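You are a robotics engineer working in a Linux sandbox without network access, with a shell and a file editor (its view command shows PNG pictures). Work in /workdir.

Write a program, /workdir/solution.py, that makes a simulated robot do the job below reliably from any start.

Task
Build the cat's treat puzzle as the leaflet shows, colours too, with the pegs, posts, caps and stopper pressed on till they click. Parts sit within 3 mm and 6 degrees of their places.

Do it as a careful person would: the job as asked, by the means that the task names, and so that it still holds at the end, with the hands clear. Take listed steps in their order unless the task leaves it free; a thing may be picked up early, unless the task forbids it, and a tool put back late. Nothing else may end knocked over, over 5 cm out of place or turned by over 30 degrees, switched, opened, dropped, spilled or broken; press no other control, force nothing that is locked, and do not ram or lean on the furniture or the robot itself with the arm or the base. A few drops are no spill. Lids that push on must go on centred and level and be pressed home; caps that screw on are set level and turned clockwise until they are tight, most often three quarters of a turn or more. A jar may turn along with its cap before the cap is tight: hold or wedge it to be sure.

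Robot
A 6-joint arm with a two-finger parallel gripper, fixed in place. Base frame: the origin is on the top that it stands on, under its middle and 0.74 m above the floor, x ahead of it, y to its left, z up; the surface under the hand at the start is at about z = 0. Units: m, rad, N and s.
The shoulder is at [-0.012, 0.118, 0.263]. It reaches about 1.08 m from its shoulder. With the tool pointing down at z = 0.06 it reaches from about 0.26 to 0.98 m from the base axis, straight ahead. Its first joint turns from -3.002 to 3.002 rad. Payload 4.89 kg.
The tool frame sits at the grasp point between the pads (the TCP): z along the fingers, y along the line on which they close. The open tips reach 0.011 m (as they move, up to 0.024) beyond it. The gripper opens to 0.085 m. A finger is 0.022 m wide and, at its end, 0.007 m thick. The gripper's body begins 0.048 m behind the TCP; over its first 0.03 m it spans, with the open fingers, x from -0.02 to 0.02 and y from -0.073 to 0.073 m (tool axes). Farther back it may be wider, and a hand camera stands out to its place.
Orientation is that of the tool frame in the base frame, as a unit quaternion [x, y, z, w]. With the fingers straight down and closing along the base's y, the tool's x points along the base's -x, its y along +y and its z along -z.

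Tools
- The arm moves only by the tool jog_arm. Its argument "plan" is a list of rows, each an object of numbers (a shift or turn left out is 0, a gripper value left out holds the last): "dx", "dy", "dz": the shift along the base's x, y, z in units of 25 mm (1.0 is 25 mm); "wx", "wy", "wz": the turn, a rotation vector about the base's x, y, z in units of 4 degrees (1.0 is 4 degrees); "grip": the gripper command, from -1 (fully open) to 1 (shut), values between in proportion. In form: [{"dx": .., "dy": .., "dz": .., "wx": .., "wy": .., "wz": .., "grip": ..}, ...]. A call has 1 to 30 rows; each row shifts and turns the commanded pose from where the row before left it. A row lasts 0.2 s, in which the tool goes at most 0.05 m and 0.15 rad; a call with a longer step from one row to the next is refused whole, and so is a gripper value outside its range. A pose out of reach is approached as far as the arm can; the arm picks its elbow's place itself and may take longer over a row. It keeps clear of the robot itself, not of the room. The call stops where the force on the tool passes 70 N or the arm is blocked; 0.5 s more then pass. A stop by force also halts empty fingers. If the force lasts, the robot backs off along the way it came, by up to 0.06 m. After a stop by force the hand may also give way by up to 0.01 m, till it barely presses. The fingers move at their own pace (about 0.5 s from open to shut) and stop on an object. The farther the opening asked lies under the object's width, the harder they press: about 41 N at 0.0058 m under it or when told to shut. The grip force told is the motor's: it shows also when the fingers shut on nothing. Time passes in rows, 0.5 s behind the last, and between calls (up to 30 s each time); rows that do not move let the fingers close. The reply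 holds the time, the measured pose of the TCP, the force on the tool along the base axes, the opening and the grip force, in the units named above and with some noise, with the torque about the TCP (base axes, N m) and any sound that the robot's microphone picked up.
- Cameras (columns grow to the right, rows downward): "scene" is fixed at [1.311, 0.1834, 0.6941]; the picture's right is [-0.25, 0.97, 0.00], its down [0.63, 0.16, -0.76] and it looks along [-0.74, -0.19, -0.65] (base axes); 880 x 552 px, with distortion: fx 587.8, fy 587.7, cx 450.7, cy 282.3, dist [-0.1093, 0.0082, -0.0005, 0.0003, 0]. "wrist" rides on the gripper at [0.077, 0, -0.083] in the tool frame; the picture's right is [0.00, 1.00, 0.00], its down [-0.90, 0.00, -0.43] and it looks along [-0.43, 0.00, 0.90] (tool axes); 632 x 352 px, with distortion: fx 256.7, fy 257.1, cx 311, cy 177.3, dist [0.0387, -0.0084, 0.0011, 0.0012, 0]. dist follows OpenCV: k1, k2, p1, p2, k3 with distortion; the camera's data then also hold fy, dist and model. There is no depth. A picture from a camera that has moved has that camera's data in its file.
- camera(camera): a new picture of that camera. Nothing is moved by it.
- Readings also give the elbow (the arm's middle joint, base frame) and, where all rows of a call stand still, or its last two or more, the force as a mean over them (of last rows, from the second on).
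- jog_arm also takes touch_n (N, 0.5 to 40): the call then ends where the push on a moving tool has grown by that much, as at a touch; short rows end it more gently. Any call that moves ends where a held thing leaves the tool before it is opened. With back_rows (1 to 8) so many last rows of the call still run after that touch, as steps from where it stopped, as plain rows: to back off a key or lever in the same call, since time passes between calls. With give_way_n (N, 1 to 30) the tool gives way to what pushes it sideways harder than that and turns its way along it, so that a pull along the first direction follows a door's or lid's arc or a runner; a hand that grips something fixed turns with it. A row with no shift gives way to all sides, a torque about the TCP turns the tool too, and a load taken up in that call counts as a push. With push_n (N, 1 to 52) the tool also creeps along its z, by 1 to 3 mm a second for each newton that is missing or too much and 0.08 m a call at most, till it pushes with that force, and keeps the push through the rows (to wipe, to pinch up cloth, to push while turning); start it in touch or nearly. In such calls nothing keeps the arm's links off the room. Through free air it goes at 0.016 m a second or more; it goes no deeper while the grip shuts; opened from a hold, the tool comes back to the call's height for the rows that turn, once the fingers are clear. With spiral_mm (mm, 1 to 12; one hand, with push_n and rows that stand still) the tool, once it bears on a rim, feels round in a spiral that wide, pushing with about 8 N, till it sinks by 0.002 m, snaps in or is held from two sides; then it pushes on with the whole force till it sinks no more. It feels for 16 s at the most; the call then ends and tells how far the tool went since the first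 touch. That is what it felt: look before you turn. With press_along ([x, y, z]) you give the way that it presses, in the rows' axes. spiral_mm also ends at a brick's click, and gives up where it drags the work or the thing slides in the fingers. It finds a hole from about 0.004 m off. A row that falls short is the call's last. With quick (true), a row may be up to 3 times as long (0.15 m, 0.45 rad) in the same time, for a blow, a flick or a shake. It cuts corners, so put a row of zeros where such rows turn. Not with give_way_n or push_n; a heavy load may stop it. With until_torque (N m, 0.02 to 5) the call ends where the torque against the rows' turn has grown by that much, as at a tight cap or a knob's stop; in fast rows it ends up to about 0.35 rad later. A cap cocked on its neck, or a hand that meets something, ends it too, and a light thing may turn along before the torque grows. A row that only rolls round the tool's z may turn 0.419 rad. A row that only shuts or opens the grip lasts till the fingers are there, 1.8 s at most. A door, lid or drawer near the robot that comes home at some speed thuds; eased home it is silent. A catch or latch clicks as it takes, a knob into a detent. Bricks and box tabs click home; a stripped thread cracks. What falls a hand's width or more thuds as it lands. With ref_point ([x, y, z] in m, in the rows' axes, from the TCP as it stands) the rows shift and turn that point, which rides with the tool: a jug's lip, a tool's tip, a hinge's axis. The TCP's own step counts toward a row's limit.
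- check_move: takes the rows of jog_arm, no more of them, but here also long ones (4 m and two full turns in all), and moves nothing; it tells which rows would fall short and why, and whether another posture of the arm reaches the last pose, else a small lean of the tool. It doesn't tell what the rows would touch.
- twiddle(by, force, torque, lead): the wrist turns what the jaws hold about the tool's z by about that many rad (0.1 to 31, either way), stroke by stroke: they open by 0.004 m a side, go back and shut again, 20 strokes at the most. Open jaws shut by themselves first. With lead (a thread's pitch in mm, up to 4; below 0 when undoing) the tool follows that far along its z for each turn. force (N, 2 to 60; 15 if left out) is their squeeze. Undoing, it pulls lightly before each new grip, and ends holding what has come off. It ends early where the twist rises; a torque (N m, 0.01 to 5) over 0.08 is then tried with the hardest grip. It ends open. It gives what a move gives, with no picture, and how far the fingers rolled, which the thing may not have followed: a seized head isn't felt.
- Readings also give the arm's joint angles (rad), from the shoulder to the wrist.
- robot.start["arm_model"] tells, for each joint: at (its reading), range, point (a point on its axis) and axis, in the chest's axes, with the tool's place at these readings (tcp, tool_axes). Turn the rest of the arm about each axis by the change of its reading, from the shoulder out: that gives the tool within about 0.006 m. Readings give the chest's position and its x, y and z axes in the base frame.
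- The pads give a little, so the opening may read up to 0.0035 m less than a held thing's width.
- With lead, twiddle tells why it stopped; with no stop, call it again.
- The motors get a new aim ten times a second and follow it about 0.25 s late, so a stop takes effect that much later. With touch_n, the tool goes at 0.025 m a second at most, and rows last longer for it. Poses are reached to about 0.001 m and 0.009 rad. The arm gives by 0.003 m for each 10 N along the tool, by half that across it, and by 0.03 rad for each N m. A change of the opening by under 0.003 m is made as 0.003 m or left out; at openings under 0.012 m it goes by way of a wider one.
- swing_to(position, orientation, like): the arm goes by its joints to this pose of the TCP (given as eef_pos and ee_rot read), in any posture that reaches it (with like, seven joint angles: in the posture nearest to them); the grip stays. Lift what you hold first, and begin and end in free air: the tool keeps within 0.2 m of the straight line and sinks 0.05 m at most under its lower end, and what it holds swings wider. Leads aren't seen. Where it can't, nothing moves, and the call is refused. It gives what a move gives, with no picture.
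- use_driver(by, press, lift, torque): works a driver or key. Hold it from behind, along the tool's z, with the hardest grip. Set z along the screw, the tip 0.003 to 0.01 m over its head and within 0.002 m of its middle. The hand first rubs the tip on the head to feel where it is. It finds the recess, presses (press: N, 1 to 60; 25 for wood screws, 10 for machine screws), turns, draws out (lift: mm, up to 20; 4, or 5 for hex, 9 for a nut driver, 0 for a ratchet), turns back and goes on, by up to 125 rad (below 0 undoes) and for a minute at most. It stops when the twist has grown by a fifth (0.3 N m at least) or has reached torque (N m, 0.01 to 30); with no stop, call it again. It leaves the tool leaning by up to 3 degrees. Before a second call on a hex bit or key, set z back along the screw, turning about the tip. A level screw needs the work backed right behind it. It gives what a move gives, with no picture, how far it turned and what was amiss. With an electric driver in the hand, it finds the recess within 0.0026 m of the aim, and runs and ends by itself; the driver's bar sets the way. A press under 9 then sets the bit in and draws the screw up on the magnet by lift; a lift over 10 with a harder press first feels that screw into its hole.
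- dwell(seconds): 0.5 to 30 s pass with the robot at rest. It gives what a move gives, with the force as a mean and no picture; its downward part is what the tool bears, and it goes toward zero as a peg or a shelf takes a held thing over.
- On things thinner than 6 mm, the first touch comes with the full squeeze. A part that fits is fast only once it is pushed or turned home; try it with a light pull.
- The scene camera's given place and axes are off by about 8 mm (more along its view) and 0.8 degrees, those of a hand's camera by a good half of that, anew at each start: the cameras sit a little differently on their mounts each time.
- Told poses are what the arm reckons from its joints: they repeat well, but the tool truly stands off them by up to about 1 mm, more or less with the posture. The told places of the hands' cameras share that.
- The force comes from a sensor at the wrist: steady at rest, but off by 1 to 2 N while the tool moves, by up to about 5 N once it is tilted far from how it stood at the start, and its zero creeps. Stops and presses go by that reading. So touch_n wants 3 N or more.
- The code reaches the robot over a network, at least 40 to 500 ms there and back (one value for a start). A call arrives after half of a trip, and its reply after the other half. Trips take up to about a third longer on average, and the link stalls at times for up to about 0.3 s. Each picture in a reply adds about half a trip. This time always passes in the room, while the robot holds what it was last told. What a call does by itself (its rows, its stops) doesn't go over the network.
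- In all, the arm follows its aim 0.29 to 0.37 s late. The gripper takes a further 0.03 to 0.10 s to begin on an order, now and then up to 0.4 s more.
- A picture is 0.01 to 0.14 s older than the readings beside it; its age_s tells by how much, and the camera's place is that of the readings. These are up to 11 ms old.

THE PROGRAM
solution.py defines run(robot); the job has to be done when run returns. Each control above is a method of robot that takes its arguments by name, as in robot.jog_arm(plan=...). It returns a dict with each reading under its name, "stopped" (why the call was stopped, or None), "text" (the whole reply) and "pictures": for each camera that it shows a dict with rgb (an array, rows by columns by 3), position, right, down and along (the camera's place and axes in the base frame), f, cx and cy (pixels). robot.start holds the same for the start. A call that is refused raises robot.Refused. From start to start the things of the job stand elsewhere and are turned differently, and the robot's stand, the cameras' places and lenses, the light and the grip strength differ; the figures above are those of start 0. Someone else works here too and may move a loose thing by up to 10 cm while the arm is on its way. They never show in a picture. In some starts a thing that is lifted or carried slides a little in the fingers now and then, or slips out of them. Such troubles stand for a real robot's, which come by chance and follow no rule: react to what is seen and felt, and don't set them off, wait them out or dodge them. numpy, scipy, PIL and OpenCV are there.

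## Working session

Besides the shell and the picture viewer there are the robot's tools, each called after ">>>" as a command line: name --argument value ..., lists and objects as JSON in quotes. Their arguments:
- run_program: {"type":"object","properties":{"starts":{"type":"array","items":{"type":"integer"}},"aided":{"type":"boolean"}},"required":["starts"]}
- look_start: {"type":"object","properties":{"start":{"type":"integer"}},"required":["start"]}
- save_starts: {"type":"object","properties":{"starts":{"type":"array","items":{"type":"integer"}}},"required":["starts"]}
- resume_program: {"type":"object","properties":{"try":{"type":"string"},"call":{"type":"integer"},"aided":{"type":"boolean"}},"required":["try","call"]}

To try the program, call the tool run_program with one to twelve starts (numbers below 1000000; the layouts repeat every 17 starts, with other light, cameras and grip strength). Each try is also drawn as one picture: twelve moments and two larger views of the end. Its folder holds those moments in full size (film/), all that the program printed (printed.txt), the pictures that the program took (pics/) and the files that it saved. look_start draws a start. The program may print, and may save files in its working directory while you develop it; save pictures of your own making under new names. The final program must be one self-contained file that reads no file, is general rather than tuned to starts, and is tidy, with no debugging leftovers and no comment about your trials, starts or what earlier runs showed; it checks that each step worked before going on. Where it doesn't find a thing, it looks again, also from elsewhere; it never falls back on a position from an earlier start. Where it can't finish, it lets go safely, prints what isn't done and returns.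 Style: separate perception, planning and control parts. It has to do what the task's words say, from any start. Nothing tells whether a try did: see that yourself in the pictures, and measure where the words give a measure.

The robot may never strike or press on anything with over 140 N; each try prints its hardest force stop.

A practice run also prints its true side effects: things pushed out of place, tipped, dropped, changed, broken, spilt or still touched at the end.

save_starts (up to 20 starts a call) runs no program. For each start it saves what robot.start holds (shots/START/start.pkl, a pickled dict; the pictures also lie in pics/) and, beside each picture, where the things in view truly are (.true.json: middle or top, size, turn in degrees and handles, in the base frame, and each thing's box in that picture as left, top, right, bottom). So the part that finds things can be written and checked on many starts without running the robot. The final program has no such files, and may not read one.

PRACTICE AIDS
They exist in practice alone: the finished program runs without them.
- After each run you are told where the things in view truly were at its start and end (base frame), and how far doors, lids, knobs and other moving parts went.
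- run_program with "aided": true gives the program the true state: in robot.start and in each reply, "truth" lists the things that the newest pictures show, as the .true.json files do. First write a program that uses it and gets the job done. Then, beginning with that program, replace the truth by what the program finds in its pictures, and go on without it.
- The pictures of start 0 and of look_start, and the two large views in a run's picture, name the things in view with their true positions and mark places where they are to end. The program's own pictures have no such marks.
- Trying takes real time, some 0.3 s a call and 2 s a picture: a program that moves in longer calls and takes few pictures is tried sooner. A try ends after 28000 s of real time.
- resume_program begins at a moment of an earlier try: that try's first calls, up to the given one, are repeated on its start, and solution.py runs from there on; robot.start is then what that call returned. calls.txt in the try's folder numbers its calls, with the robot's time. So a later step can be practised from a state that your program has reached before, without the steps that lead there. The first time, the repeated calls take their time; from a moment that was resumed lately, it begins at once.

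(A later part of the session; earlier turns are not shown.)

```bash
cd /workdir && wc -l src/*.py && ls runs | tail -30
```

```text
   103 src/00_geometry.py
   469 src/10_models.py
   407 src/20_vision.py
   250 src/30_finding.py
   256 src/40_motion.py
   319 src/50_grasps.py
   233 src/60_control.py
   261 src/70_survey.py
   405 src/80_build.py
  2703 total
016_start13
016_start15
016_start16
016_start2
016_start7
017_start11
017_start12
017_start14
017_start15
017_start3
017_start5
017_start6
017_start8
017_start9
018_start3
019_start26
019_start43
019_start60
019_start77
019_start9
019_start94
020_start111
020_start17
020_start19
020_start21
020_start29
020_start3
020_start32
020_start37
020_start9
```

```bash
cd /workdir && cat src/00_geometry.py src/10_models.py
```

```text
"""Builds the cat's treat puzzle as its leaflet shows.

The file has five parts: geometry, models of the things, perception, planning and control.
Lengths are in metres unless they are multiplied by MM; poses are 4x4 matrices in the base frame.
"""
import functools
import itertools
from dataclasses import dataclass, field

import cv2
import numpy as np
from scipy import ndimage
from scipy.spatial.transform import Rotation

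# ======================================================================================
# Geometry
# ======================================================================================

MM = 1e-3
DEG = np.pi / 180
X, Y, Z = np.eye(3)


def unit(v):
    v = np.asarray(v, float)
    return v / np.maximum(np.linalg.norm(v, axis=-1, keepdims=True), 1e-12)


def rot(vector):
    """Rotation matrix of a rotation vector."""
    return cv2.Rodrigues(np.asarray(vector, float))[0]


def rotvec(matrix):
    return Rotation.from_matrix(matrix).as_rotvec()


def pose(position=(0, 0, 0), rotation=None):
    T = np.eye(4)
    T[:3, 3] = position
    if rotation is not None:
        T[:3, :3] = rotation
    return T


def flat_pose(x, y, z, yaw):
    return pose((x, y, z), rot(Z * yaw))


def inverse(T):
    return pose(-T[:3, :3].T @ T[:3, 3], T[:3, :3].T)


def apply(T, points):
    return np.asarray(points) @ T[:3, :3].T + T[:3, 3]


def to_local(T, points):
    return (np.asarray(points) - T[:3, 3]) @ T[:3, :3]


def shifted(T, shift):
    return pose(T[:3, 3] + shift, T[:3, :3])


def yaw_of(T):
    return np.arctan2(T[1, 0], T[0, 0])


def wrap(angle):
    return (angle + np.pi) % (2 * np.pi) - np.pi


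def angle_between(a, b):
    return np.arccos(np.clip(unit(a) @ unit(b), -1, 1))


def swing(a, b):
    """The smallest rotation that takes direction a to direction b."""
    axis = np.cross(a, b)
    if np.linalg.norm(axis) < 1e-9:
        axis = np.cross(a, X if abs(unit(a)[0]) < 0.9 else Y)
    return rot(unit(axis) * angle_between(a, b))


def gap(A, B):
    """Distance and angle between two poses."""
    cosine = (np.trace(A[:3, :3].T @ B[:3, :3]) - 1) / 2
    return np.linalg.norm(A[:3, 3] - B[:3, 3]), np.arccos(np.clip(cosine, -1, 1))


def square_grid(half, step):
    """Points in a square of the plane z = 0 around the origin."""
    count = int(half / step + 1e-6)
    s = np.arange(-count, count + 1) * step
    return np.c_[np.repeat(s, len(s)), np.tile(s, len(s)), np.zeros(len(s) ** 2)]


def lattice(low, high, step):
    """Points at equal steps in a box, laid out from its middle."""
    middle, counts = np.add(low, high) / 2, (np.subtract(high, low) / 2 / step + 1e-6).astype(int)
    return middle + (np.indices(2 * counts + 1).reshape(3, -1).T - counts) * step


# ======================================================================================
# Models of the things (outlines are given in mm; a part's origin is the middle of its foot)
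# ======================================================================================

@dataclass
class Edges:
    """Sample points on edges, with their directions and the normals of the two faces that meet there."""
    points: np.ndarray
    tangents: np.ndarray
    first: np.ndarray
    second: np.ndarray
    crease: np.ndarray          # how well the edge shows when both faces are in view

    def __getitem__(self, pick):
        return Edges(*(a[pick] for a in vars(self).values()))

    def moved(self, T):
        R = T[:3, :3].T
        return Edges(apply(T, self.points), self.tangents @ R, self.first @ R, self.second @ R, self.crease)

    @staticmethod
    def of(points, tangents, first, second, crease=1.0):
        shape = np.shape(points)
        return Edges(*(np.broadcast_to(a, shape) for a in (points, tangents, first, second)),
                     np.broadcast_to(crease, shape[:1]))

    @staticmethod
    def joined(pieces):
        return Edges(*(np.concatenate(a) for a in zip(*(vars(p).values() for p in pieces))))


def rectangle(width, length, centre=(0, 0), radius=0.0):
    """Counter-clockwise outline of a rectangle with rounded corners."""
    corners = []
    for k, (a, b) in enumerate(((1, 1), (-1, 1), (-1, -1), (1, -1))):
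        for t in (k + (np.linspace(0, 1, 5) if radius else np.zeros(1))) * np.pi / 2:
            corners.append((a * (width / 2 - radius) + radius * np.cos(t), b * (length / 2 - radius) + radius * np.sin(t)))
    return np.array(corners) + centre


def circle(radius, centre=(0, 0), count=24):
    t = np.arange(count) * 2 * np.pi / count
    return np.c_[np.cos(t), np.sin(t)] * radius / np.cos(np.pi / count) + centre


def sides_of(outline):
    """Directions, outward normals and lengths of a counter-clockwise outline's sides."""
    step = np.roll(outline, -1, axis=0) - outline
    along = unit(step)
    return along, np.c_[along[:, 1], -along[:, 0]], np.linalg.norm(step, axis=1)


def spread(length, spacing):
    count = max(1, round(length / spacing))
    return (np.arange(count) + 0.5) * length / count


def walk(outline, spacing):
    """Evenly spaced points along an outline, with directions and outward normals, in the plane z = 0."""
    along, out, length = sides_of(outline)
    ends = np.cumsum(length)
    s = spread(ends[-1], spacing)
    side = np.searchsorted(ends, s)
    points = outline[side] + along[side] * (s - ends[side] + length[side])[:, None]
    return [np.c_[a, np.zeros(len(s))] for a in (points, along[side], out[side])]


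def outline_distance(outline, points):
    """Signed distance of 2D points from an outline (negative inside)."""
    nearest = np.full(len(points), np.inf)
    inside = np.zeros(len(points), bool)
    for a, b in zip(outline, np.roll(outline, -1, axis=0)):
        side, offset = b - a, points - a
        share = np.clip(offset @ side / (side @ side), 0, 1)
        nearest = np.minimum(nearest, np.linalg.norm(offset - share[:, None] * side, axis=1))
        if side[1]:
            inside ^= ((offset[:, 1] >= 0) != (points[:, 1] >= b[1])) & (offset[:, 0] < offset[:, 1] * side[0] / side[1])
    return np.where(inside, -nearest, nearest)


def corners(low, high):
    return np.array(list(itertools.product(*zip(low, high))))


def box_distance(points, low, high):
    excess = np.maximum(low - points, points - high)
    return np.linalg.norm(np.maximum(excess, 0), axis=-1) + np.minimum(excess.max(axis=-1), 0)


def box_hides(points, eye, low, high):
    """Whether the box lies between each point and the eye."""
    ray = eye - points
    ray = np.where(np.abs(ray) < 1e-9, 1e-9, ray)
    a, b = (low - points) / ray, (high - points) / ray
    enter, leave = np.minimum(a, b).max(axis=-1), np.maximum(a, b).min(axis=-1)
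    return (enter < leave) & (leave > 0) & (enter < 1)


ACROSS_X = pose(rotation=np.c_[Y, Z, X])
ACROSS_Y = pose(rotation=np.c_[X, Z, -Y])


class Prism:
    """An outline drawn out along the z axis of its frame, perhaps with a pocket (a Prism) in its lower face."""

    def __init__(self, outline, low, high, frame=np.eye(4), pocket=None):
        self.outline, self.low, self.high = np.array(outline) * MM, low * MM, high * MM
        self.frame, self.pocket = frame, pocket

    def distance(self, points):
        p = to_local(self.frame, points)
        d = np.c_[outline_distance(self.outline, p[:, :2]), np.maximum(self.low - p[:, 2], p[:, 2] - self.high)]
        d = np.linalg.norm(np.maximum(d, 0), axis=1) + np.minimum(d.max(axis=1), 0)
        return np.maximum(d, -self.pocket.distance(p)) if self.pocket else d

    def edges(self, spacing):
        points, along, out = walk(self.outline, spacing)
        pieces = [Edges.of(points + Z * self.low, along, out, -Z), Edges.of(points + Z * self.high, along, out, Z)]
        if self.pocket:
            points, along, _ = walk(self.pocket.outline, spacing)
            pieces.append(Edges.of(points + Z * self.low, along, -Z, -Z, 3.0))
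        normals = np.c_[sides_of(self.outline)[1], np.zeros(len(self.outline))]
        heights = self.low + spread(self.high - self.low, spacing)
        for k, corner in enumerate(self.outline):
            if normals[k - 1] @ normals[k] < 0.8:
                pieces.append(Edges.of(np.r_[corner, 0] + np.outer(heights, Z), Z, normals[k - 1], normals[k]))
        return Edges.joined(pieces).moved(self.frame)


class Lathe:
    """A counter-clockwise (radius, height) profile turned about the z axis of its frame."""

    def __init__(self, profile, frame=np.eye(4)):
        self.profile, self.frame = np.array(profile, float) * MM, frame
        along, out, length = sides_of(self.profile)
        rows = [np.r_[self.profile[k] + s * along[k], along[k], out[k]] for k in range(len(length))
                if out[k, 0] > 0.3 for s in spread(length[k], 2.5 * MM)]
        self.flank = np.array(rows)

    def distance(self, points):
        p = to_local(self.frame, points)
        mirrored = np.where(self.profile[:, :1] > 0, self.profile, self.profile - (1, 0))
        return outline_distance(mirrored, np.c_[np.hypot(p[:, 0], p[:, 1]), p[:, 2]])

    @staticmethod
    def _turned(rz, angle):
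        rz = np.broadcast_to(rz, (len(angle), 2))
        return np.c_[rz[:, 0] * np.cos(angle), rz[:, 0] * np.sin(angle), rz[:, 1]]

    def edges(self, spacing):
        out = sides_of(self.profile)[1]
        pieces = []
        for k, corner in enumerate(self.profile):
            if corner[0] > 0:
                t = spread(2 * np.pi, spacing / corner[0])
                pieces.append(Edges.of(self._turned(corner, t), self._turned((1, 0), t + np.pi / 2),
                                       self._turned(out[k - 1], t), self._turned(out[k], t),
                                       float(out[k - 1] @ out[k] < 0.4)))
        return Edges.joined(pieces).moved(self.frame)

    def limbs(self, eye):
        """The lines along which the round flanks turn away from the eye."""
        e, f = to_local(self.frame, eye), self.flank
        cosine = (f[:, 0] - f[:, 5] * (e[2] - f[:, 1]) / f[:, 4]) / max(np.hypot(e[0], e[1]), 1e-6)
        f, opening = f[np.abs(cosine) < 1], np.arccos(cosine[np.abs(cosine) < 1])
        f, t = np.r_[f, f], np.arctan2(e[1], e[0]) + np.r_[opening, -opening]
        normal = self._turned(f[:, 4:], t)
        return Edges.of(self._turned(f[:, :2], t), self._turned(f[:, 2:4], t), normal, normal).moved(self.frame)


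@dataclass(eq=False)
class Pinch:
    """A place where the pads can hold a part: a patch in the plane midway between them (mm)."""
    line: np.ndarray            # along which the pads close
    width: float
    low: tuple                  # the patch's corners
    high: tuple
    penalty: float = 0.0


class PartShape:
    """A loose part: its solids, colour and symmetry, the ways to hold it and to put it down, and for a round one the
    tilts (degrees) in which it rests on a level face."""
    MARGIN = 8 * MM

    def __init__(self, name, size, colour, solids, pinches, put_downs, rests=None, clear=(), crease=0.5, clarity=1.0):
        self.name, self.colour, self.pinches, self.put_downs = name, colour, pinches, put_downs
        self.rests, self.is_round, self.clarity = rests, rests is not None, clarity
        self.spins = [flat_pose(0, 0, 0, turn * DEG) for turn in range(0, 360, 15 if self.is_round else 180)]
        self.high = np.array(size) * MM * (0.5, 0.5, 1)
        self.low = self.high * (-1, -1, 0)
        self.centre = (self.low + self.high) / 2
        self.radius = np.linalg.norm(self.high - self.centre)
        self.origin = self.low - self.MARGIN
        counts = np.ceil((self.high + self.MARGIN - self.origin) / MM).astype(int) + 1
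        grid = np.indices(counts).reshape(3, -1).T * MM + self.origin
        opaque = np.min([s.distance(grid) for s in solids], axis=0)
        whole = np.min([opaque] + [s.distance(grid) for s in clear], axis=0)
        self.field = whole.reshape(counts).astype(np.float32)
        self.opaque = (opaque < -0.75 * MM).reshape(counts)
        self.lathes = [s for s in (*solids, *clear) if isinstance(s, Lathe)]
        edges = Edges.joined([s.edges(2.5 * MM) for s in (*solids, *clear)])
        self.edges = edges[self.distance(edges.points + unit(edges.first + edges.second) * MM) > 0.3 * MM]
        self.edges.crease = self.edges.crease * crease
        self.core = self._scattered(grid[opaque < -1.2 * MM], 24)
        self.surface = grid[np.abs(whole) < 0.55 * MM]
        self.skin = np.r_[self._scattered(self.surface, 120), self.edges.points[::2]]

    @staticmethod
    def _scattered(points, count):
        chosen, nearest = [], np.linalg.norm(points - points.mean(axis=0), axis=1)
        for _ in range(count):
            chosen.append(points[nearest.argmax()])
            nearest = np.minimum(nearest, np.linalg.norm(points - chosen[-1], axis=1))
        return np.array(chosen)

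    def distance(self, points):
        near = np.clip(points, self.origin, self.high + self.MARGIN)
        inner = ndimage.map_coordinates(self.field, ((near - self.origin) / MM).T, order=1, mode="nearest")
        return inner + np.linalg.norm(points - near, axis=1) * 0.8

    def hides(self, points, eye):
        hidden = box_hides(points, eye, self.low, self.high)
        start = points[hidden]
        ray = unit(eye - start)
        first = np.maximum(((self.centre - start) * ray).sum(axis=1) - self.radius, MM)
        steps = first[:, None] + np.arange(0, 2 * self.radius, 1.3 * MM)
        cell = ((start - self.origin)[:, None] + steps[..., None] * ray[:, None]) / MM + 0.5
        cell = np.clip(cell.astype(int), 0, np.array(self.opaque.shape) - 1)
        hidden[hidden] = self.opaque[cell[..., 0], cell[..., 1], cell[..., 2]].any(axis=1)
        return hidden

    def visible_edges(self, eye):
        """Points, directions and weights of the edges that an eye (in the part's frame) sees."""
        edges = Edges.joined([self.edges] + [lathe.limbs(eye) for lathe in self.lathes])
        sight = unit(eye - edges.points)
        a, b = (edges.first * sight).sum(axis=1), (edges.second * sight).sum(axis=1)
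        weight = np.where(np.minimum(a, b) < 0.01, 1.0, edges.crease)
        keep = np.flatnonzero((np.maximum(a, b) > -0.01) & (weight > 0)
                              & (np.abs((edges.tangents * sight).sum(axis=1)) < 0.97))
        keep = keep[~self.hides(edges.points[keep], eye)]
        return edges.points[keep], edges.tangents[keep], weight[keep]

    def lowest(self, rotation):
        """Height of the lowest point over the origin when the part is turned so."""
        return (self.skin @ rotation[2]).min()

    def nearest_rest(self, up):
        """Of the part's own directions that point up when it rests on a level face, the one nearest to a given one."""
        if self.is_round:
            ups = [unit(up * (1, 1, 0) + 1e-9 * X) * np.sin(tilt * DEG) + Z * np.cos(tilt * DEG) for tilt in self.rests]
        else:
            ups = [X, Y, Z, -X, -Y, -Z]
        return max(ups, key=up.dot)


class SlabShape:
    """A plate whose top face bears lines: the board, a tray or the leaflet."""
    is_round, clarity = False, 1.0

    def __init__(self, name, size, colour, outlines, spacing, frame=np.eye(4), plain_sides=False):
        self.name, self.colour, self.frame, self.plain_sides = name, colour, frame, plain_sides
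        self.high = np.array(size) * MM * (0.5, 0.5, 1)
        self.low = self.high * (-1, -1, 0)
        self.centre = apply(frame, (self.low + self.high) / 2)
        self.radius = np.linalg.norm(self.high - self.low) / 2
        lines = [walk(o * MM, min(spacing * MM, sides_of(o * MM)[2].sum() / 16)) for o in outlines]
        self.points = apply(frame, np.concatenate([line[0] for line in lines]) + Z * self.high[2])
        self.tangents = np.concatenate([line[1] for line in lines]) @ frame[:3, :3].T
        inner = itertools.product(np.linspace(-0.9, 0.9, 7), np.linspace(-0.9, 0.9, 5), [1])
        self.core = apply(frame, np.array(list(inner)) * self.high)
        self.surface = apply(frame, square_grid(1, 0.02) * self.high + Z * self.high[2])
        self.outline = np.c_[outlines[0] * MM, np.full(len(outlines[0]), self.high[2])]

    def distance(self, points):
        return box_distance(to_local(self.frame, points), self.low, self.high)

    def hides(self, points, eye):
        return box_hides(to_local(self.frame, points), to_local(self.frame, eye), self.low + MM, self.high - MM)

    def visible_edges(self, eye):
        count = len(self.points) if to_local(self.frame, eye)[2] > 0.03 else 0
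        points, tangents, weight = self.points[:count], self.tangents[:count], np.ones(count)
        if self.plain_sides:
            facing = ((eye - points) * np.cross(tangents, Z)).sum(axis=1) > 0
            return (np.r_[points, points[facing] * (1, 1, 0)], np.r_[tangents, tangents[facing]],
                    np.r_[np.where(facing, 0.5, 1.0), 0.5 * weight[facing]])
        return points, tangents, weight


def tilted(axis, *degrees, extra=0.0):
    """Ways to put a part down, tilted about an axis of its own, with costs that favour those nearer upright."""
    return [(rot(sign * axis * tilt * DEG), extra + (tilt / 45) ** 2) for tilt in degrees for sign in ((1, -1) if tilt else (1,))]


def peg_shape(name, colour, height, lying_tilt):
    profile = [(0, 0), (3.4, 0), (4.8, 1.5), (4.8, 12), (9, 12), (9, 24), (7.05, height - 3), (6.2, height - 0.9), (4.4, height),
               (0, height)]
    pinches = [Pinch(Y, 18, (0, 0, 13), (0, 0, height - 4))]
    for skew, way in itertools.product(np.array([0, 11, -11, 21, -21]) * DEG, (1, -1)):
        radii, heights = np.array(profile).T * [[abs(np.sin(skew))], [np.cos(skew)]]
        aside = max(3, height / 2 * abs(np.sin(skew)) - 3)
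        pinches.append(Pinch(way * rot(X * skew) @ Z, round((heights + radii).max() - (heights - radii).min(), 1),
                             (-3, -aside, height / 2), (3, aside, height / 2), 1 + 8 * abs(skew)))
    return PartShape(name, (18, 18, height), colour, [Lathe(profile)], pinches, tilted(Y, 90), (0, lying_tilt))


def cover_shape(colour):
    profile = [(0, 0), (17.2, 0), (17.2, 7), (22, 7), (22, 11.2), (21.2, 12), (7, 12), (7, 24.8), (5.8, 26), (0, 26)]
    pinches = [Pinch(Y, 14, (0, 0, 13), (0, 0, 25)), Pinch(Y, 44, (0, 0, 7), (0, 0, 12), 2.5)]
    return PartShape(colour + " cover", (44, 44, 26), colour, [Lathe(profile)], pinches, tilted(Y, 0, 25, 50, 135, 180), (0, 180))


def post_shape():
    outline = [(-10, 0), (10, 0), (10, 14), (15, 14), (15, 90), (4.5, 90), (4.5, 72), (-4.5, 72), (-4.5, 90), (-15, 90),
               (-15, 14), (-10, 14)]
    pinches = [Pinch(X, 12, (0, -15, 45), (0, 15, 74)), Pinch(Y, 30, (-6, 0, 45), (6, 0, 85), 1.0)]
    return PartShape("post", (12, 30, 90), None, [Prism(outline, -6, 6, ACROSS_X)], pinches, tilted(Y, 0, 90) + tilted(X, 90), crease=0.7)


def tube_shape():
    axle = [(0, 15), (6, 15), (6, 28), (3.5, 28), (3.5, 41), (0, 41)]
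    solids = [Lathe([(0, 0), (16, 0), (16, 8), (0, 8)]), Lathe([(13, 40), (16.2, 40), (16.2, 52), (13, 52)])]
    solids += [Lathe(axle, flat_pose(0, 0, 46 * MM, turn) @ ACROSS_X) for turn in (0, np.pi)]
    wall = Lathe([(13, 8), (16, 8), (16, 64), (13, 64)])
    pinches = [Pinch(Y, 32.4, (0, 0, 38), (0, 0, 63)), Pinch(X, 32.4, (0, 0, 2), (0, 0, 34), 2.0),
               Pinch(X, 32.4, (0, 0, 54), (0, 0, 63), 2.0)]
    return PartShape("tube", (82, 33, 64), "white", solids, pinches, tilted(X, 0, 90) + tilted(X, 15, extra=1) + tilted(Y, 15, extra=1),
                     clear=[wall], crease=0.7, clarity=0.8)


def cap_shape():
    outline = [(9.25, 17.25), (8.25, 18.25), (-8.25, 18.25), (-9.25, 17.25)]
    block = Prism(outline + [(-x, -y) for x, y in outline], 0, 12.6, pocket=Prism(rectangle(12.6, 30.6), -9, 10))
    pinches = [Pinch(Y, 37, (-9.5, 0, 0), (9.5, 0, 13)), Pinch(X, 19, (0, -18.5, 0), (0, 18.5, 13), 1.5)]
    return PartShape("cap", (19, 37, 13.4), "black", [block], pinches, tilted(Y, 0, 25, 90, 180) + tilted(X, 25) + tilted(X, 90, extra=5),
                     crease=0.3)


def fence_shape():
    crest = [(x, 36 + 4 * np.cos(x * 3 * np.pi / 64)) for x in np.linspace(64, -64, 25)]
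    outline = [(-64, 12), (-50, 12), (-50, 0), (50, 0), (50, 12), (64, 12)] + crest
    pinches = [Pinch(Y, 12, (-30, 0, 13), (30, 0, 36))]
    pinches += [Pinch(way * Z, 40, (x - 5, -6, 20), (x + 5, 6, 20), 1.5) for x in (-42.7, 0, 42.7) for way in (1, -1)]
    return PartShape("fence", (128, 12, 40), "green", [Prism(outline, -6, 6, ACROSS_Y)], pinches, tilted(Y, 0, 90) + tilted(X, 90, extra=10))


POST, TUBE, CAP, FENCE = post_shape(), tube_shape(), cap_shape(), fence_shape()
STOPPER = PartShape("stopper", (32, 32, 17), "purple",
                    [Lathe([(0, 0), (12.6, 0), (12.6, 7), (16, 7), (16, 15.8), (14.8, 17), (0, 17)])],
                    [Pinch(Y, 32, (0, 0, 7), (0, 0, 16))], tilted(Y, 0, 25, 45, 64, 90, 180), (0, 64, 90, 180))
CUP = PartShape("cup", (42, 42, 34), None, [Lathe([(0, 0), (20.7, 0), (21, 34), (18.3, 34), (18.3, 3), (0, 3)])],
                [Pinch(Y, 42, (0, 0, 3), (0, 0, 34))], tilted(Y, 0, 25, 90, 180), (0, 90, 180), crease=0.8, clarity=0.9)
COVERS = {colour: cover_shape(colour) for colour in ("red", "yellow", "blue")}
PEGS = {"orange": peg_shape("tall peg", "orange", 60, 93.4), "teal": peg_shape("short peg", "teal", 40, 90)}
KIT = {POST: 2, TUBE: 1, CAP: 2, STOPPER: 1, CUP: 3, FENCE: 2, **dict.fromkeys(COVERS.values(), 1),
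       **dict.fromkeys(PEGS.values(), 3)}

# Places on the board, mm from its middle.
WELLS = [(-128, 62), (-62, 62), (4, 62)]
MORTISES, SPINNER = [(70, 56), (140, 56)], (105, 56)
SLOTS = [(78, -26), (78, -78)]
PEG_HOLES = [(x, y) for y in (-22, -76) for x in (-138, -92, -46)]
BOARD = SlabShape("board", (340, 220, 22), "wood",
                  [rectangle(340, 220, radius=14)] + [circle(21.5, c) for c in WELLS]
                  + [rectangle(12.6, 20.6, c) for c in MORTISES] + [rectangle(101, 12.9, c) for c in SLOTS]
                  + [circle(5.2, c, 16) for c in PEG_HOLES], 8)
TRAY = SlabShape("tray", (210, 280, 18), "wood", [rectangle(210, 280, radius=10)], 8, plain_sides=True)

# The leaflet's origin is the middle of its lower edge; PLAN is its picture of the board from above.
PLAN_CENTRE, PLAN_SCALE = np.array([124.5, -106]), 0.312
PLAN_OUTLINE = rectangle(340 * PLAN_SCALE, 220 * PLAN_SCALE, radius=4)
PLAN = SlabShape("plan", (340 * PLAN_SCALE, 220 * PLAN_SCALE, 0), None, [PLAN_OUTLINE], 3)
LEAFLET = SlabShape("leaflet", (424, 300, 3), "paper",
                    [rectangle(424, 300), PLAN_OUTLINE + PLAN_CENTRE, rectangle(408, 88, (0, -13)), rectangle(204, 176, (0, 31))],
                    12, pose(rotation=rot(X * 60 * DEG)) @ pose((0, 0.15, -3 * MM)))


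@dataclass(eq=False)
class Place:
    """Where a part belongs on the board."""
    shape: PartShape
    spot: tuple                 # its foot when it is home, mm
    depth: float                # how far it goes in, mm
    clicks: bool = False
    bases: tuple = ()           # the places of the parts that it sits on
    catch: float = 3.6          # once it is this near to home (mm) it is in its hole, though it may not have clicked

    @property
    def pose(self):
        return pose(np.array(self.spot) * MM)

    def __str__(self):
        return f"the {self.shape.name} at ({self.spot[0]}, {self.spot[1]}) mm on the board"


def leaflet_steps(cover_colours, peg_colours):
    """The places in the order of the leaflet's steps; within a step the order is free."""
    posts = [Place(POST, (*xy, 8), 14, True) for xy in MORTISES]
    tube = Place(TUBE, (*SPINNER, 37.3), 21, False, tuple(posts))
    caps = [Place(CAP, (*post.spot[:2], 90), 8, True, (post, tube)) for post in posts]
    cups = [Place(CUP, (*xy, 10), 12) for xy in WELLS]
    return [posts, [tube], caps, [Place(STOPPER, (*SPINNER, 94.3), 7, True, (tube,))], cups,
            [Place(COVERS[colour], (*cup.spot[:2], 37), 7, False, (cup,)) for colour, cup in zip(cover_colours, cups)],
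            [Place(FENCE, (*xy, 10), 12) for xy in SLOTS],
            [Place(PEGS[colour], (*xy, 10), 12, True, catch=8) for colour, xy in zip(peg_colours, PEG_HOLES)]]


@dataclass(eq=False)
class Thing:
    shape: object
    pose: np.ndarray
    score: float = 0.0          # the share of it that pictures confirmed
    evidence: float = 0.0       # how much of the pictures it explained
    seen: float = 0.0           # how many of its edge points they could show

    @property
    def centre(self):
        return apply(self.pose, self.shape.centre)

    @property
    def tilt(self):
        return angle_between(self.pose[:3, 2], Z)

    def distance(self, points):
        return self.shape.distance(to_local(self.pose, points))

    def hides(self, points, eye):
        return self.shape.hides(to_local(self.pose, points), to_local(self.pose, eye))


def tip_reach(opening):
    """How far the fingertips reach beyond the TCP at an opening; the fingers swing on links."""
    link = 57.15 * MM
    return 24 * MM - link + np.sqrt(link ** 2 - (opening / 2 - 6 * MM) ** 2)


@functools.lru_cache(maxsize=None)
def hand_boxes(opening):
    """The hand as boxes (low corner, high corner) in the tool frame; the first two are the pads."""
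    w, tip = opening / MM / 2, tip_reach(opening) / MM
    finger = [((-11, w, tip - 37.5), (11, w + 7, tip)),
              ((-8, w + 7, tip - 12), (8, w + 11.5, tip - 2)),
              ((-9, w + 7, tip - 40), (9, w + 14, tip - 12)),
              ((-18, w, tip - 54), (18, w + 33, tip - 38)),
              ((-19.5, w / 2, -66), (19.5, w + 33, tip - 52)),
              ((-19.5, 0, -98), (19.5, 73, -58))]
    boxes = []
    for low, high in finger:
        boxes += [(low, high), ((low[0], -high[1], low[2]), (high[0], -low[1], high[2]))]
    boxes += [((-18, -25, -100), (18, 25, -48)), ((-36, -36, -150), (36, 36, -98)),
              ((-56, -17, -118), (-30, 17, -81)), ((61, -15, -118), (98, 15, -80)), ((36, -6, -126), (62, 6, -104))]
    return np.array(boxes) * MM


def pad_edges(opening):
    """Points, directions and weights of the edges of the open pads that the wrist camera sees against the table."""
    w, tip = opening / MM / 2 + 0.2, tip_reach(opening) / MM
    lines = [([(-11, w, tip - back) for back in range(3, 30, 3)], Z), ([(x, w, tip) for x in range(-8, 9, 2)], X),
             ([(9.7, w + out, tip - 0.9) for out in np.arange(1.5, 6, 0.75)], Y)]
    points = np.array([np.multiply(p, (1, side, 1)) for line, _ in lines for p in line for side in (1, -1)]) * MM
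    return points, np.array([along for line, along in lines for _ in line * 2]), np.full(len(points), 2.0)


# The robot's stand: its plate, its pole and the arm's foot, as boxes.
STAND = np.array([((-0.14, -0.235, 0), (0.15, 0.145, 0.105)), ((-0.125, -0.205, 0), (-0.055, -0.135, 1.0)),
                  ((-0.005, -0.065, 0), (0.125, 0.065, 0.33))])
POLE, POLE_RADIUS = np.array([-0.09, -0.17]), 0.026
```

```bash
cd /workdir && cat src/40_motion.py
```

```text
# ======================================================================================
# Planning: the arm, clearances and paths
# ======================================================================================

DOWN = np.diag([-1.0, 1.0, -1.0])                   # fingers down, closing along the base's y
WIDE = 0.085
CAMERA_PLACE = np.array([0.077, 0.0, -0.0825])       # the wrist camera in the tool frame
CAMERA_AXES = rot(Y * -25.4 * DEG) @ np.c_[Y, -X, Z]
ROW_SHIFT, ROW_TURN = 0.045, 0.14
CRUISE = 0.12                                       # the hand travels over this height, above any loose part
FOREARM_MARGIN = 0.022                              # the robot keeps its forearm this far from its pole


class Arm:
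    """Closed-form kinematics of the arm in its elbow-up posture, and its links as balls."""

    def __init__(self, model, chest):
        points, axes = np.array(model["point"]) + chest, np.array(model["axis"])
        self.shoulder = points[0]
        lateral = axes[1]
        in_plane = points - np.outer((points - self.shoulder) @ lateral, lateral)
        self.upper = np.linalg.norm(in_plane[3] - in_plane[1])
        self.fore = np.linalg.norm(in_plane[4] - in_plane[3])
        self.offset = (points[6] - self.shoulder) @ lateral
        self.wrist = (points[6] - points[5]) @ -axes[5]
        self.hand = (np.array(model["tcp"]) + chest - points[5]) @ axes[6]
        self.range = np.array(model["range"])[[0, 1, 3, 4, 5, 6]] + (0.13, -0.13)

    def solve(self, poses):
        """For each tool pose: whether it is in reach, the joint angles, and the links' balls (x, y, z, radius)."""
        poses = np.asarray(poses)
        x, z = poses[:, :3, 0], poses[:, :3, 2]
        hub = poses[:, :3, 3] - self.hand * z - self.shoulder
        radius = np.hypot(hub[:, 0], hub[:, 1])
        pan = np.arctan2(hub[:, 1], hub[:, 0]) - np.arcsin(np.minimum(self.offset / radius, 1))
        out = np.c_[np.cos(pan), np.sin(pan), 0 * pan]
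        side = np.cross(Z, out)
        link = unit(np.cross(z, side))
        knee = hub - self.wrist * link
        reach, height = (knee * out).sum(axis=1), knee[:, 2]
        cosine = (reach ** 2 + height ** 2 - self.upper ** 2 - self.fore ** 2) / (2 * self.upper * self.fore)
        elbow = np.arccos(np.clip(cosine, -1, 1))
        lift = np.arctan2(reach, height) - np.arctan2(self.fore * np.sin(elbow), self.upper + self.fore * np.cos(elbow))
        pitch = lift + elbow - np.arctan2(-link[:, 2], (link * out).sum(axis=1))
        swivel = np.arccos(np.clip((z * side).sum(axis=1), -1, 1))
        roll = np.arctan2(-(x * np.cross(z, link)).sum(axis=1), -(x * link).sum(axis=1))
        joints = np.c_[pan, lift, elbow, pitch, swivel, roll]
        fine = ((joints > self.range[:, 0]) & (joints < self.range[:, 1])).all(axis=1)
        fine &= (radius > self.offset + 0.03) & (np.abs(np.cos(swivel)) < 0.94)
        bend = self.upper * (np.sin(lift)[:, None] * out + np.cos(lift)[:, None] * Z)
        links = [(0.138 * side, 0.138 * side + bend, 0.058, 12), (bend + 0.007 * side, knee - 0.127 * side, 0.05, 10),
                 (knee - 0.16 * side, knee, 0.046, 5), (knee - 0.025 * link, hub, 0.046, 4),
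                 (hub - 0.025 * z, hub + 0.08 * z, 0.046, 4)]
        balls = [np.c_[self.shoulder + a + t * (b - a), np.full(len(poses), r)]
                 for a, b, r, count in links for t in np.linspace(0, 1, count)]
        return fine, joints, np.stack(balls, axis=1)


@functools.lru_cache(maxsize=None)
def hand_cloud(opening):
    """Points on the hand's edges and faces in the tool frame."""
    points = []
    for low, high in hand_boxes(opening):
        counts = np.ceil((high - low) / (0.006 if high[2] > 0 else 0.012)).astype(int) + 1
        index = np.indices(counts).reshape(3, -1).T
        points.append((low + index / (counts - 1) * (high - low))[((index == 0) | (index == counts - 1)).any(axis=1)])
    return np.concatenate(points)


class Room:
    """The things on the table as obstacles to the arm."""

    def __init__(self, arm, things):
        self.arm, self.things = arm, things
        self.parts = [t for t in things if isinstance(t.shape, PartShape)]
        self.slabs = [t for t in things if isinstance(t.shape, SlabShape)]
        self.tall = [t for t in self.slabs if t.shape is LEAFLET]

    def arm_room(self, poses):
        """Least gap between the links and what stands tall, or the hand and the arm; -1 out of reach."""
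        fine, _, balls = self.arm.solve(poses)
        room = (balls[..., 2] - balls[..., 3] - 0.07).min(axis=1)
        for thing in self.tall:
            room = np.minimum(room, (thing.distance(balls[:, 3:, :3]) - balls[:, 3:, 3]).min(axis=1))
        for low, high in STAND:
            room = np.minimum(room, (box_distance(balls[:, 22:, :3], low, high) - balls[:, 22:, 3]).min(axis=1))
        for thing in [t for t in self.parts if t.centre[2] + t.shape.radius > 0.08]:
            between = np.linalg.norm(balls[:, 22:, :3] - thing.centre, axis=2) - balls[:, 22:, 3]
            room = np.minimum(room, between.min(axis=1) - thing.shape.radius + 0.01)
        beside_pole = np.linalg.norm(balls[..., :2] - POLE, axis=2) - balls[..., 3] - POLE_RADIUS
        room = np.min([room, beside_pole.min(axis=1), beside_pole[:, 12:22].min(axis=1) - FOREARM_MARGIN], axis=0)
        lens = (np.asarray(poses) @ np.r_[CAMERA_PLACE - 0.016 * Z, 1])[:, None, :3]
        outer = np.concatenate([balls[:, 27:], np.concatenate([lens, np.full((len(lens), 1, 1), 0.025)], axis=2)], axis=1)
        for inner, rest in ((balls[:, :12], outer), (balls[:, 12:22], outer[:, -2:])):
            between = np.linalg.norm(inner[:, :, None, :3] - rest[:, None, :, :3], axis=3)
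            room = np.minimum(room, (between - inner[:, :, None, 3] - rest[:, None, :, 3]).min(axis=(1, 2)) + 0.01)
        return np.where(fine, room, -1.0)

    def arm_passes(self, poses, ends):
        """Whether the arm can follow some poses on the way between two, near which it may have less room."""
        away = np.array([[gap(T, end) for end in ends] for T in poses]) @ (0.4, 0.03)
        need = np.minimum(0.012, (self.arm_room(ends) - 0.003 + away / 8).min(axis=1))
        return np.abs(np.diff(self.arm.solve(poses)[1], axis=0)).max(initial=0) < 0.6 and (self.arm_room(poses) >= need)[1:].all()

    def hand_room(self, tool, opening, enough=0.03):
        """Least gaps between the hand and the parts, and between the hand and what they rest on or beside."""
        points = apply(tool, hand_cloud(round(opening, 3)))
        low = points[:, 2].min()
        ground = min([low, enough] + [t.distance(points).min() for t in (self.slabs if low < 0.025 + enough else self.tall)])
        if np.hypot(*tool[:2, 3]) < 0.5:
            ground = min([ground] + [box_distance(points, a, b).min() - 0.005 for a, b in STAND])
        boxes, room = hand_boxes(opening)[:, :, None], enough
        for part in self.parts if low < 0.125 + enough else ():
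            if box_distance(to_local(tool, part.centre), boxes[:, 0], boxes[:, 1]).min() < part.shape.radius + room:
                skin = apply(inverse(tool) @ part.pose, part.shape.skin)
                room = min(room, box_distance(skin, boxes[:, 0], boxes[:, 1]).min())
        return room, ground

    def load_room(self, load, enough=0.03):
        """Least gap between a carried part and everything else."""
        points = apply(load.pose, load.shape.skin)
        near = [t for t in self.parts if np.linalg.norm(t.centre - load.centre) < t.shape.radius + load.shape.radius + enough]
        return min([points[:, 2].min(), enough] + [t.distance(points).min() for t in self.slabs + near])

    def free_room(self, tool, opening, load=None):
        """Least gap around the hand and its load (a Thing given in the tool frame)."""
        room = min(self.hand_room(tool, opening))
        return min(room, self.load_room(Thing(load.shape, tool @ load.pose))) if load else room


def lean_and_yaw(R):
    """Splits a tool orientation into its lean from pointing down (a rotation vector) and its yaw."""
    lean = swing(-Z, R[:, 2])
    return rotvec(lean), yaw_of(lean.T @ R @ DOWN)


def tool_rotation(yaw, lean=(0, 0, 0)):
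    return rot(lean) @ rot(Z * yaw) @ DOWN


def glide(start, goal, laps=0, pivot=None, pace=1.0):
    """Poses from start to goal, a row apart, straight or round a pivot; the yaw may go the long way round."""
    (lean0, yaw0), (lean1, yaw1) = lean_and_yaw(start[:3, :3]), lean_and_yaw(goal[:3, :3])
    turn = wrap(yaw1 - yaw0) + 2 * np.pi * laps

    def between(count):
        t = np.linspace(0, 1, count + 1)[:, None]
        places = start[:3, 3] + t * (goal[:3, 3] - start[:3, 3])
        if pivot is not None:
            a, b = (np.log(complex(*(T[:2, 3] - pivot[:2]))) for T in (start, goal))
            arc = np.exp(a + t[:, 0] * (b - a))
            places[:, :2] = np.c_[arc.real, arc.imag] + pivot[:2]
        return places, Rotation.from_rotvec(lean0 + t * (lean1 - lean0)) * Rotation.from_rotvec((yaw0 + t * turn) * Z)

    places, turns = between(60)
    effort = max(np.linalg.norm(np.diff(places, axis=0), axis=1).max() / ROW_SHIFT,
                 (turns[1:] * turns[:-1].inv()).magnitude().max() / ROW_TURN)
    places, turns = between(int(np.ceil(60 * effort / pace - 0.001)))
    return [pose(place, R @ DOWN) for place, R in zip(places[1:], turns.as_matrix()[1:])]


def lowest_point(tool, opening, load=None):
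    """Height of the lowest point of the hand and its load."""
    low = (hand_cloud(round(opening, 3)) @ tool[2, :3]).min() + tool[2, 3]
    return min(low, apply(tool @ load.pose, load.shape.skin)[:, 2].min()) if load else low


def over_parts(tool, opening, load=None):
    """The pose raised, if need be, so that the hand and its load clear all parts."""
    return shifted(tool, Z * max(CRUISE - lowest_point(tool, opening, load), 0))


def laps_between(arm, start, goal):
    """The whole turns to add to the short change of yaw between two poses, so that the wrist stays in its range."""
    roll = arm.solve([start, goal])[1][:, [0, 5]] @ (1, -1)
    return round((roll[1] - roll[0] - wrap(lean_and_yaw(goal[:3, :3])[1] - lean_and_yaw(start[:3, :3])[1])) / (2 * np.pi))


def plan_path(room, start, goal, opening, load=None, margin=0.015):
    """Legs (lists of poses) of a clear way between two poses that are over all parts; None if there is none."""
    ends = np.array([start, goal])
    hand_ends = np.array([room.free_room(T, opening, load) for T in ends])
    if room.arm_room(ends)[1] < 0 or hand_ends[1] < 0:
        return None

    def is_clear(leg, first):
        away = np.array([[gap(T, end) for end in ends] for T in [first] + leg]) @ (0.4, 0.03)
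        needs = np.minimum(margin, (hand_ends - 0.002 + away / 8).min(axis=1))
        return room.arm_passes(np.array([first] + leg), ends) and all(
            lowest_point(T, opening, load) > CRUISE - 0.005 and room.free_room(T, opening, load) >= need
            for T, need in zip(leg, needs[1:]))

    def eased(T):
        """The pose moved toward the middle of the arm's reach."""
        outward = (T[:3, 3] - room.arm.shoulder) * (1, 1, 0)
        return shifted(T, unit(unit(outward) + 0.3 * X) * 0.6 - outward)

    laps = laps_between(room.arm, start, goal)
    lows = [lowest_point(T, opening, load) for T in ends]
    for detour, level in itertools.product((False, True), CRUISE + np.array([0, 0.015, 0.04, 0.08, 0.12, 0.17, 0.22, 0.28])):
        a, b = (shifted(T, Z * max(level - low, 0)) for T, low in zip(ends, lows))
        c, d = (eased(a), eased(b)) if detour else (a, b)
        outer = [(glide(p, q), p) for p, q in ((start, a), (a, c), (d, b), (b, goal))]
        if all(is_clear(*leg) for leg in outer):
            for pivot in (None, room.arm.shoulder):
                cross = glide(c, d, laps, pivot)
                if is_clear(cross, c):
                    return [leg for leg in (outer[0][0], outer[1][0], cross, outer[2][0], outer[3][0]) if leg]
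    return None


def travel(arm, start, goals):
    """A rough count of the rows from a pose to each of several."""
    joints = arm.solve(np.array([start, *goals]))[1]
    shift = np.linalg.norm(np.array(goals)[:, :3, 3] - start[:3, 3], axis=1)
    return np.maximum(shift / ROW_SHIFT, np.abs(joints[1:, 3:] - joints[0, 3:]).max(axis=1) / ROW_TURN)


def eyes_near(eye):
    """Places for the wrist camera at and near one, with their costs."""
    dodges = [rise * Z for rise in (0, 0.025, 0.05, 0.08, 0.12)]
    dodges += [sign * far * a + 0.02 * Z for a in (X, Y) for sign in (1, -1) for far in (0.05, 0.11)]
    return [(eye + dodge, 12 * np.linalg.norm(dodge)) for dodge in dodges]


def eyes_round(point, things, earlier):
    """Places for the wrist camera round a point, with costs that favour a near, free sight unlike some earlier ones."""
    eyes = []
    for (out, up), turn in itertools.product(((0.11, 0.215), (0.06, 0.23), (0.18, 0.22), (0.13, 0.3)), range(0, 360, 30)):
        eye = np.r_[point[:2], up] + rot(Z * turn * DEG) @ X * out
        apart = min([angle_between(eye - point, e - point) for e in earlier] + [np.pi])
        hidden = any(t.hides(point[None], eye)[0] for t in things)
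        eyes.append((eye, 12 * np.linalg.norm(eye - point) + 5 * ramp(apart, 45 * DEG, 0) + 3 * hidden))
    return eyes


def view_poses(room, start, eyes, points, yaws=None):
    """Tool poses that put the wrist camera at one of some places and show the points beside the fingers, best first."""
    if yaws is None:
        yaws = lean_and_yaw(start[:3, :3])[1] + np.arange(12) * 30 * DEG
    options = list(itertools.product(eyes, [tool_rotation(yaw) for yaw in yaws], (0.0, 0.2, 0.55)))
    places, cost = np.array([eye[0] for eye, _, _ in options]), np.array([eye[1] for eye, _, _ in options])
    R, slack = np.array([option[1] for option in options]), np.array([option[2] for option in options])
    aim, sight = R @ CAMERA_AXES @ unit((0, -0.17, 1)), unit(points.mean(axis=0) - places)
    turn = np.maximum(np.arccos(np.clip((aim * sight).sum(axis=1), -1, 1)) - slack, 0)
    R = Rotation.from_rotvec(unit(np.cross(aim, sight)) * turn[:, None]).as_matrix() @ R
    seen = (points - places[:, None]) @ R @ CAMERA_AXES
    u, v = (seen[..., k] / np.maximum(seen[..., 2], 1e-3) for k in (0, 1))
    shown = (np.abs(u) < 1.05) & (v > -0.6) & (v < np.where(np.abs(u) < 0.27, 0.55, 0.09))
    poses = np.array([pose(place - r @ CAMERA_PLACE, r) for place, r in zip(places, R)])
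    cost += 6 * (1 - shown.mean(axis=1)) + np.arccos(np.clip(-R[:, 2, 2], -1, 1)) + 0.04 * travel(room.arm, start, poses)
    cost[room.arm_room(poses) < 0.015] = np.inf
    for k in np.argsort(cost)[:np.isfinite(cost).sum()]:
        if lowest_point(poses[k], WIDE) > CRUISE and room.free_room(poses[k], WIDE) > 0.018:
            yield poses[k]
```

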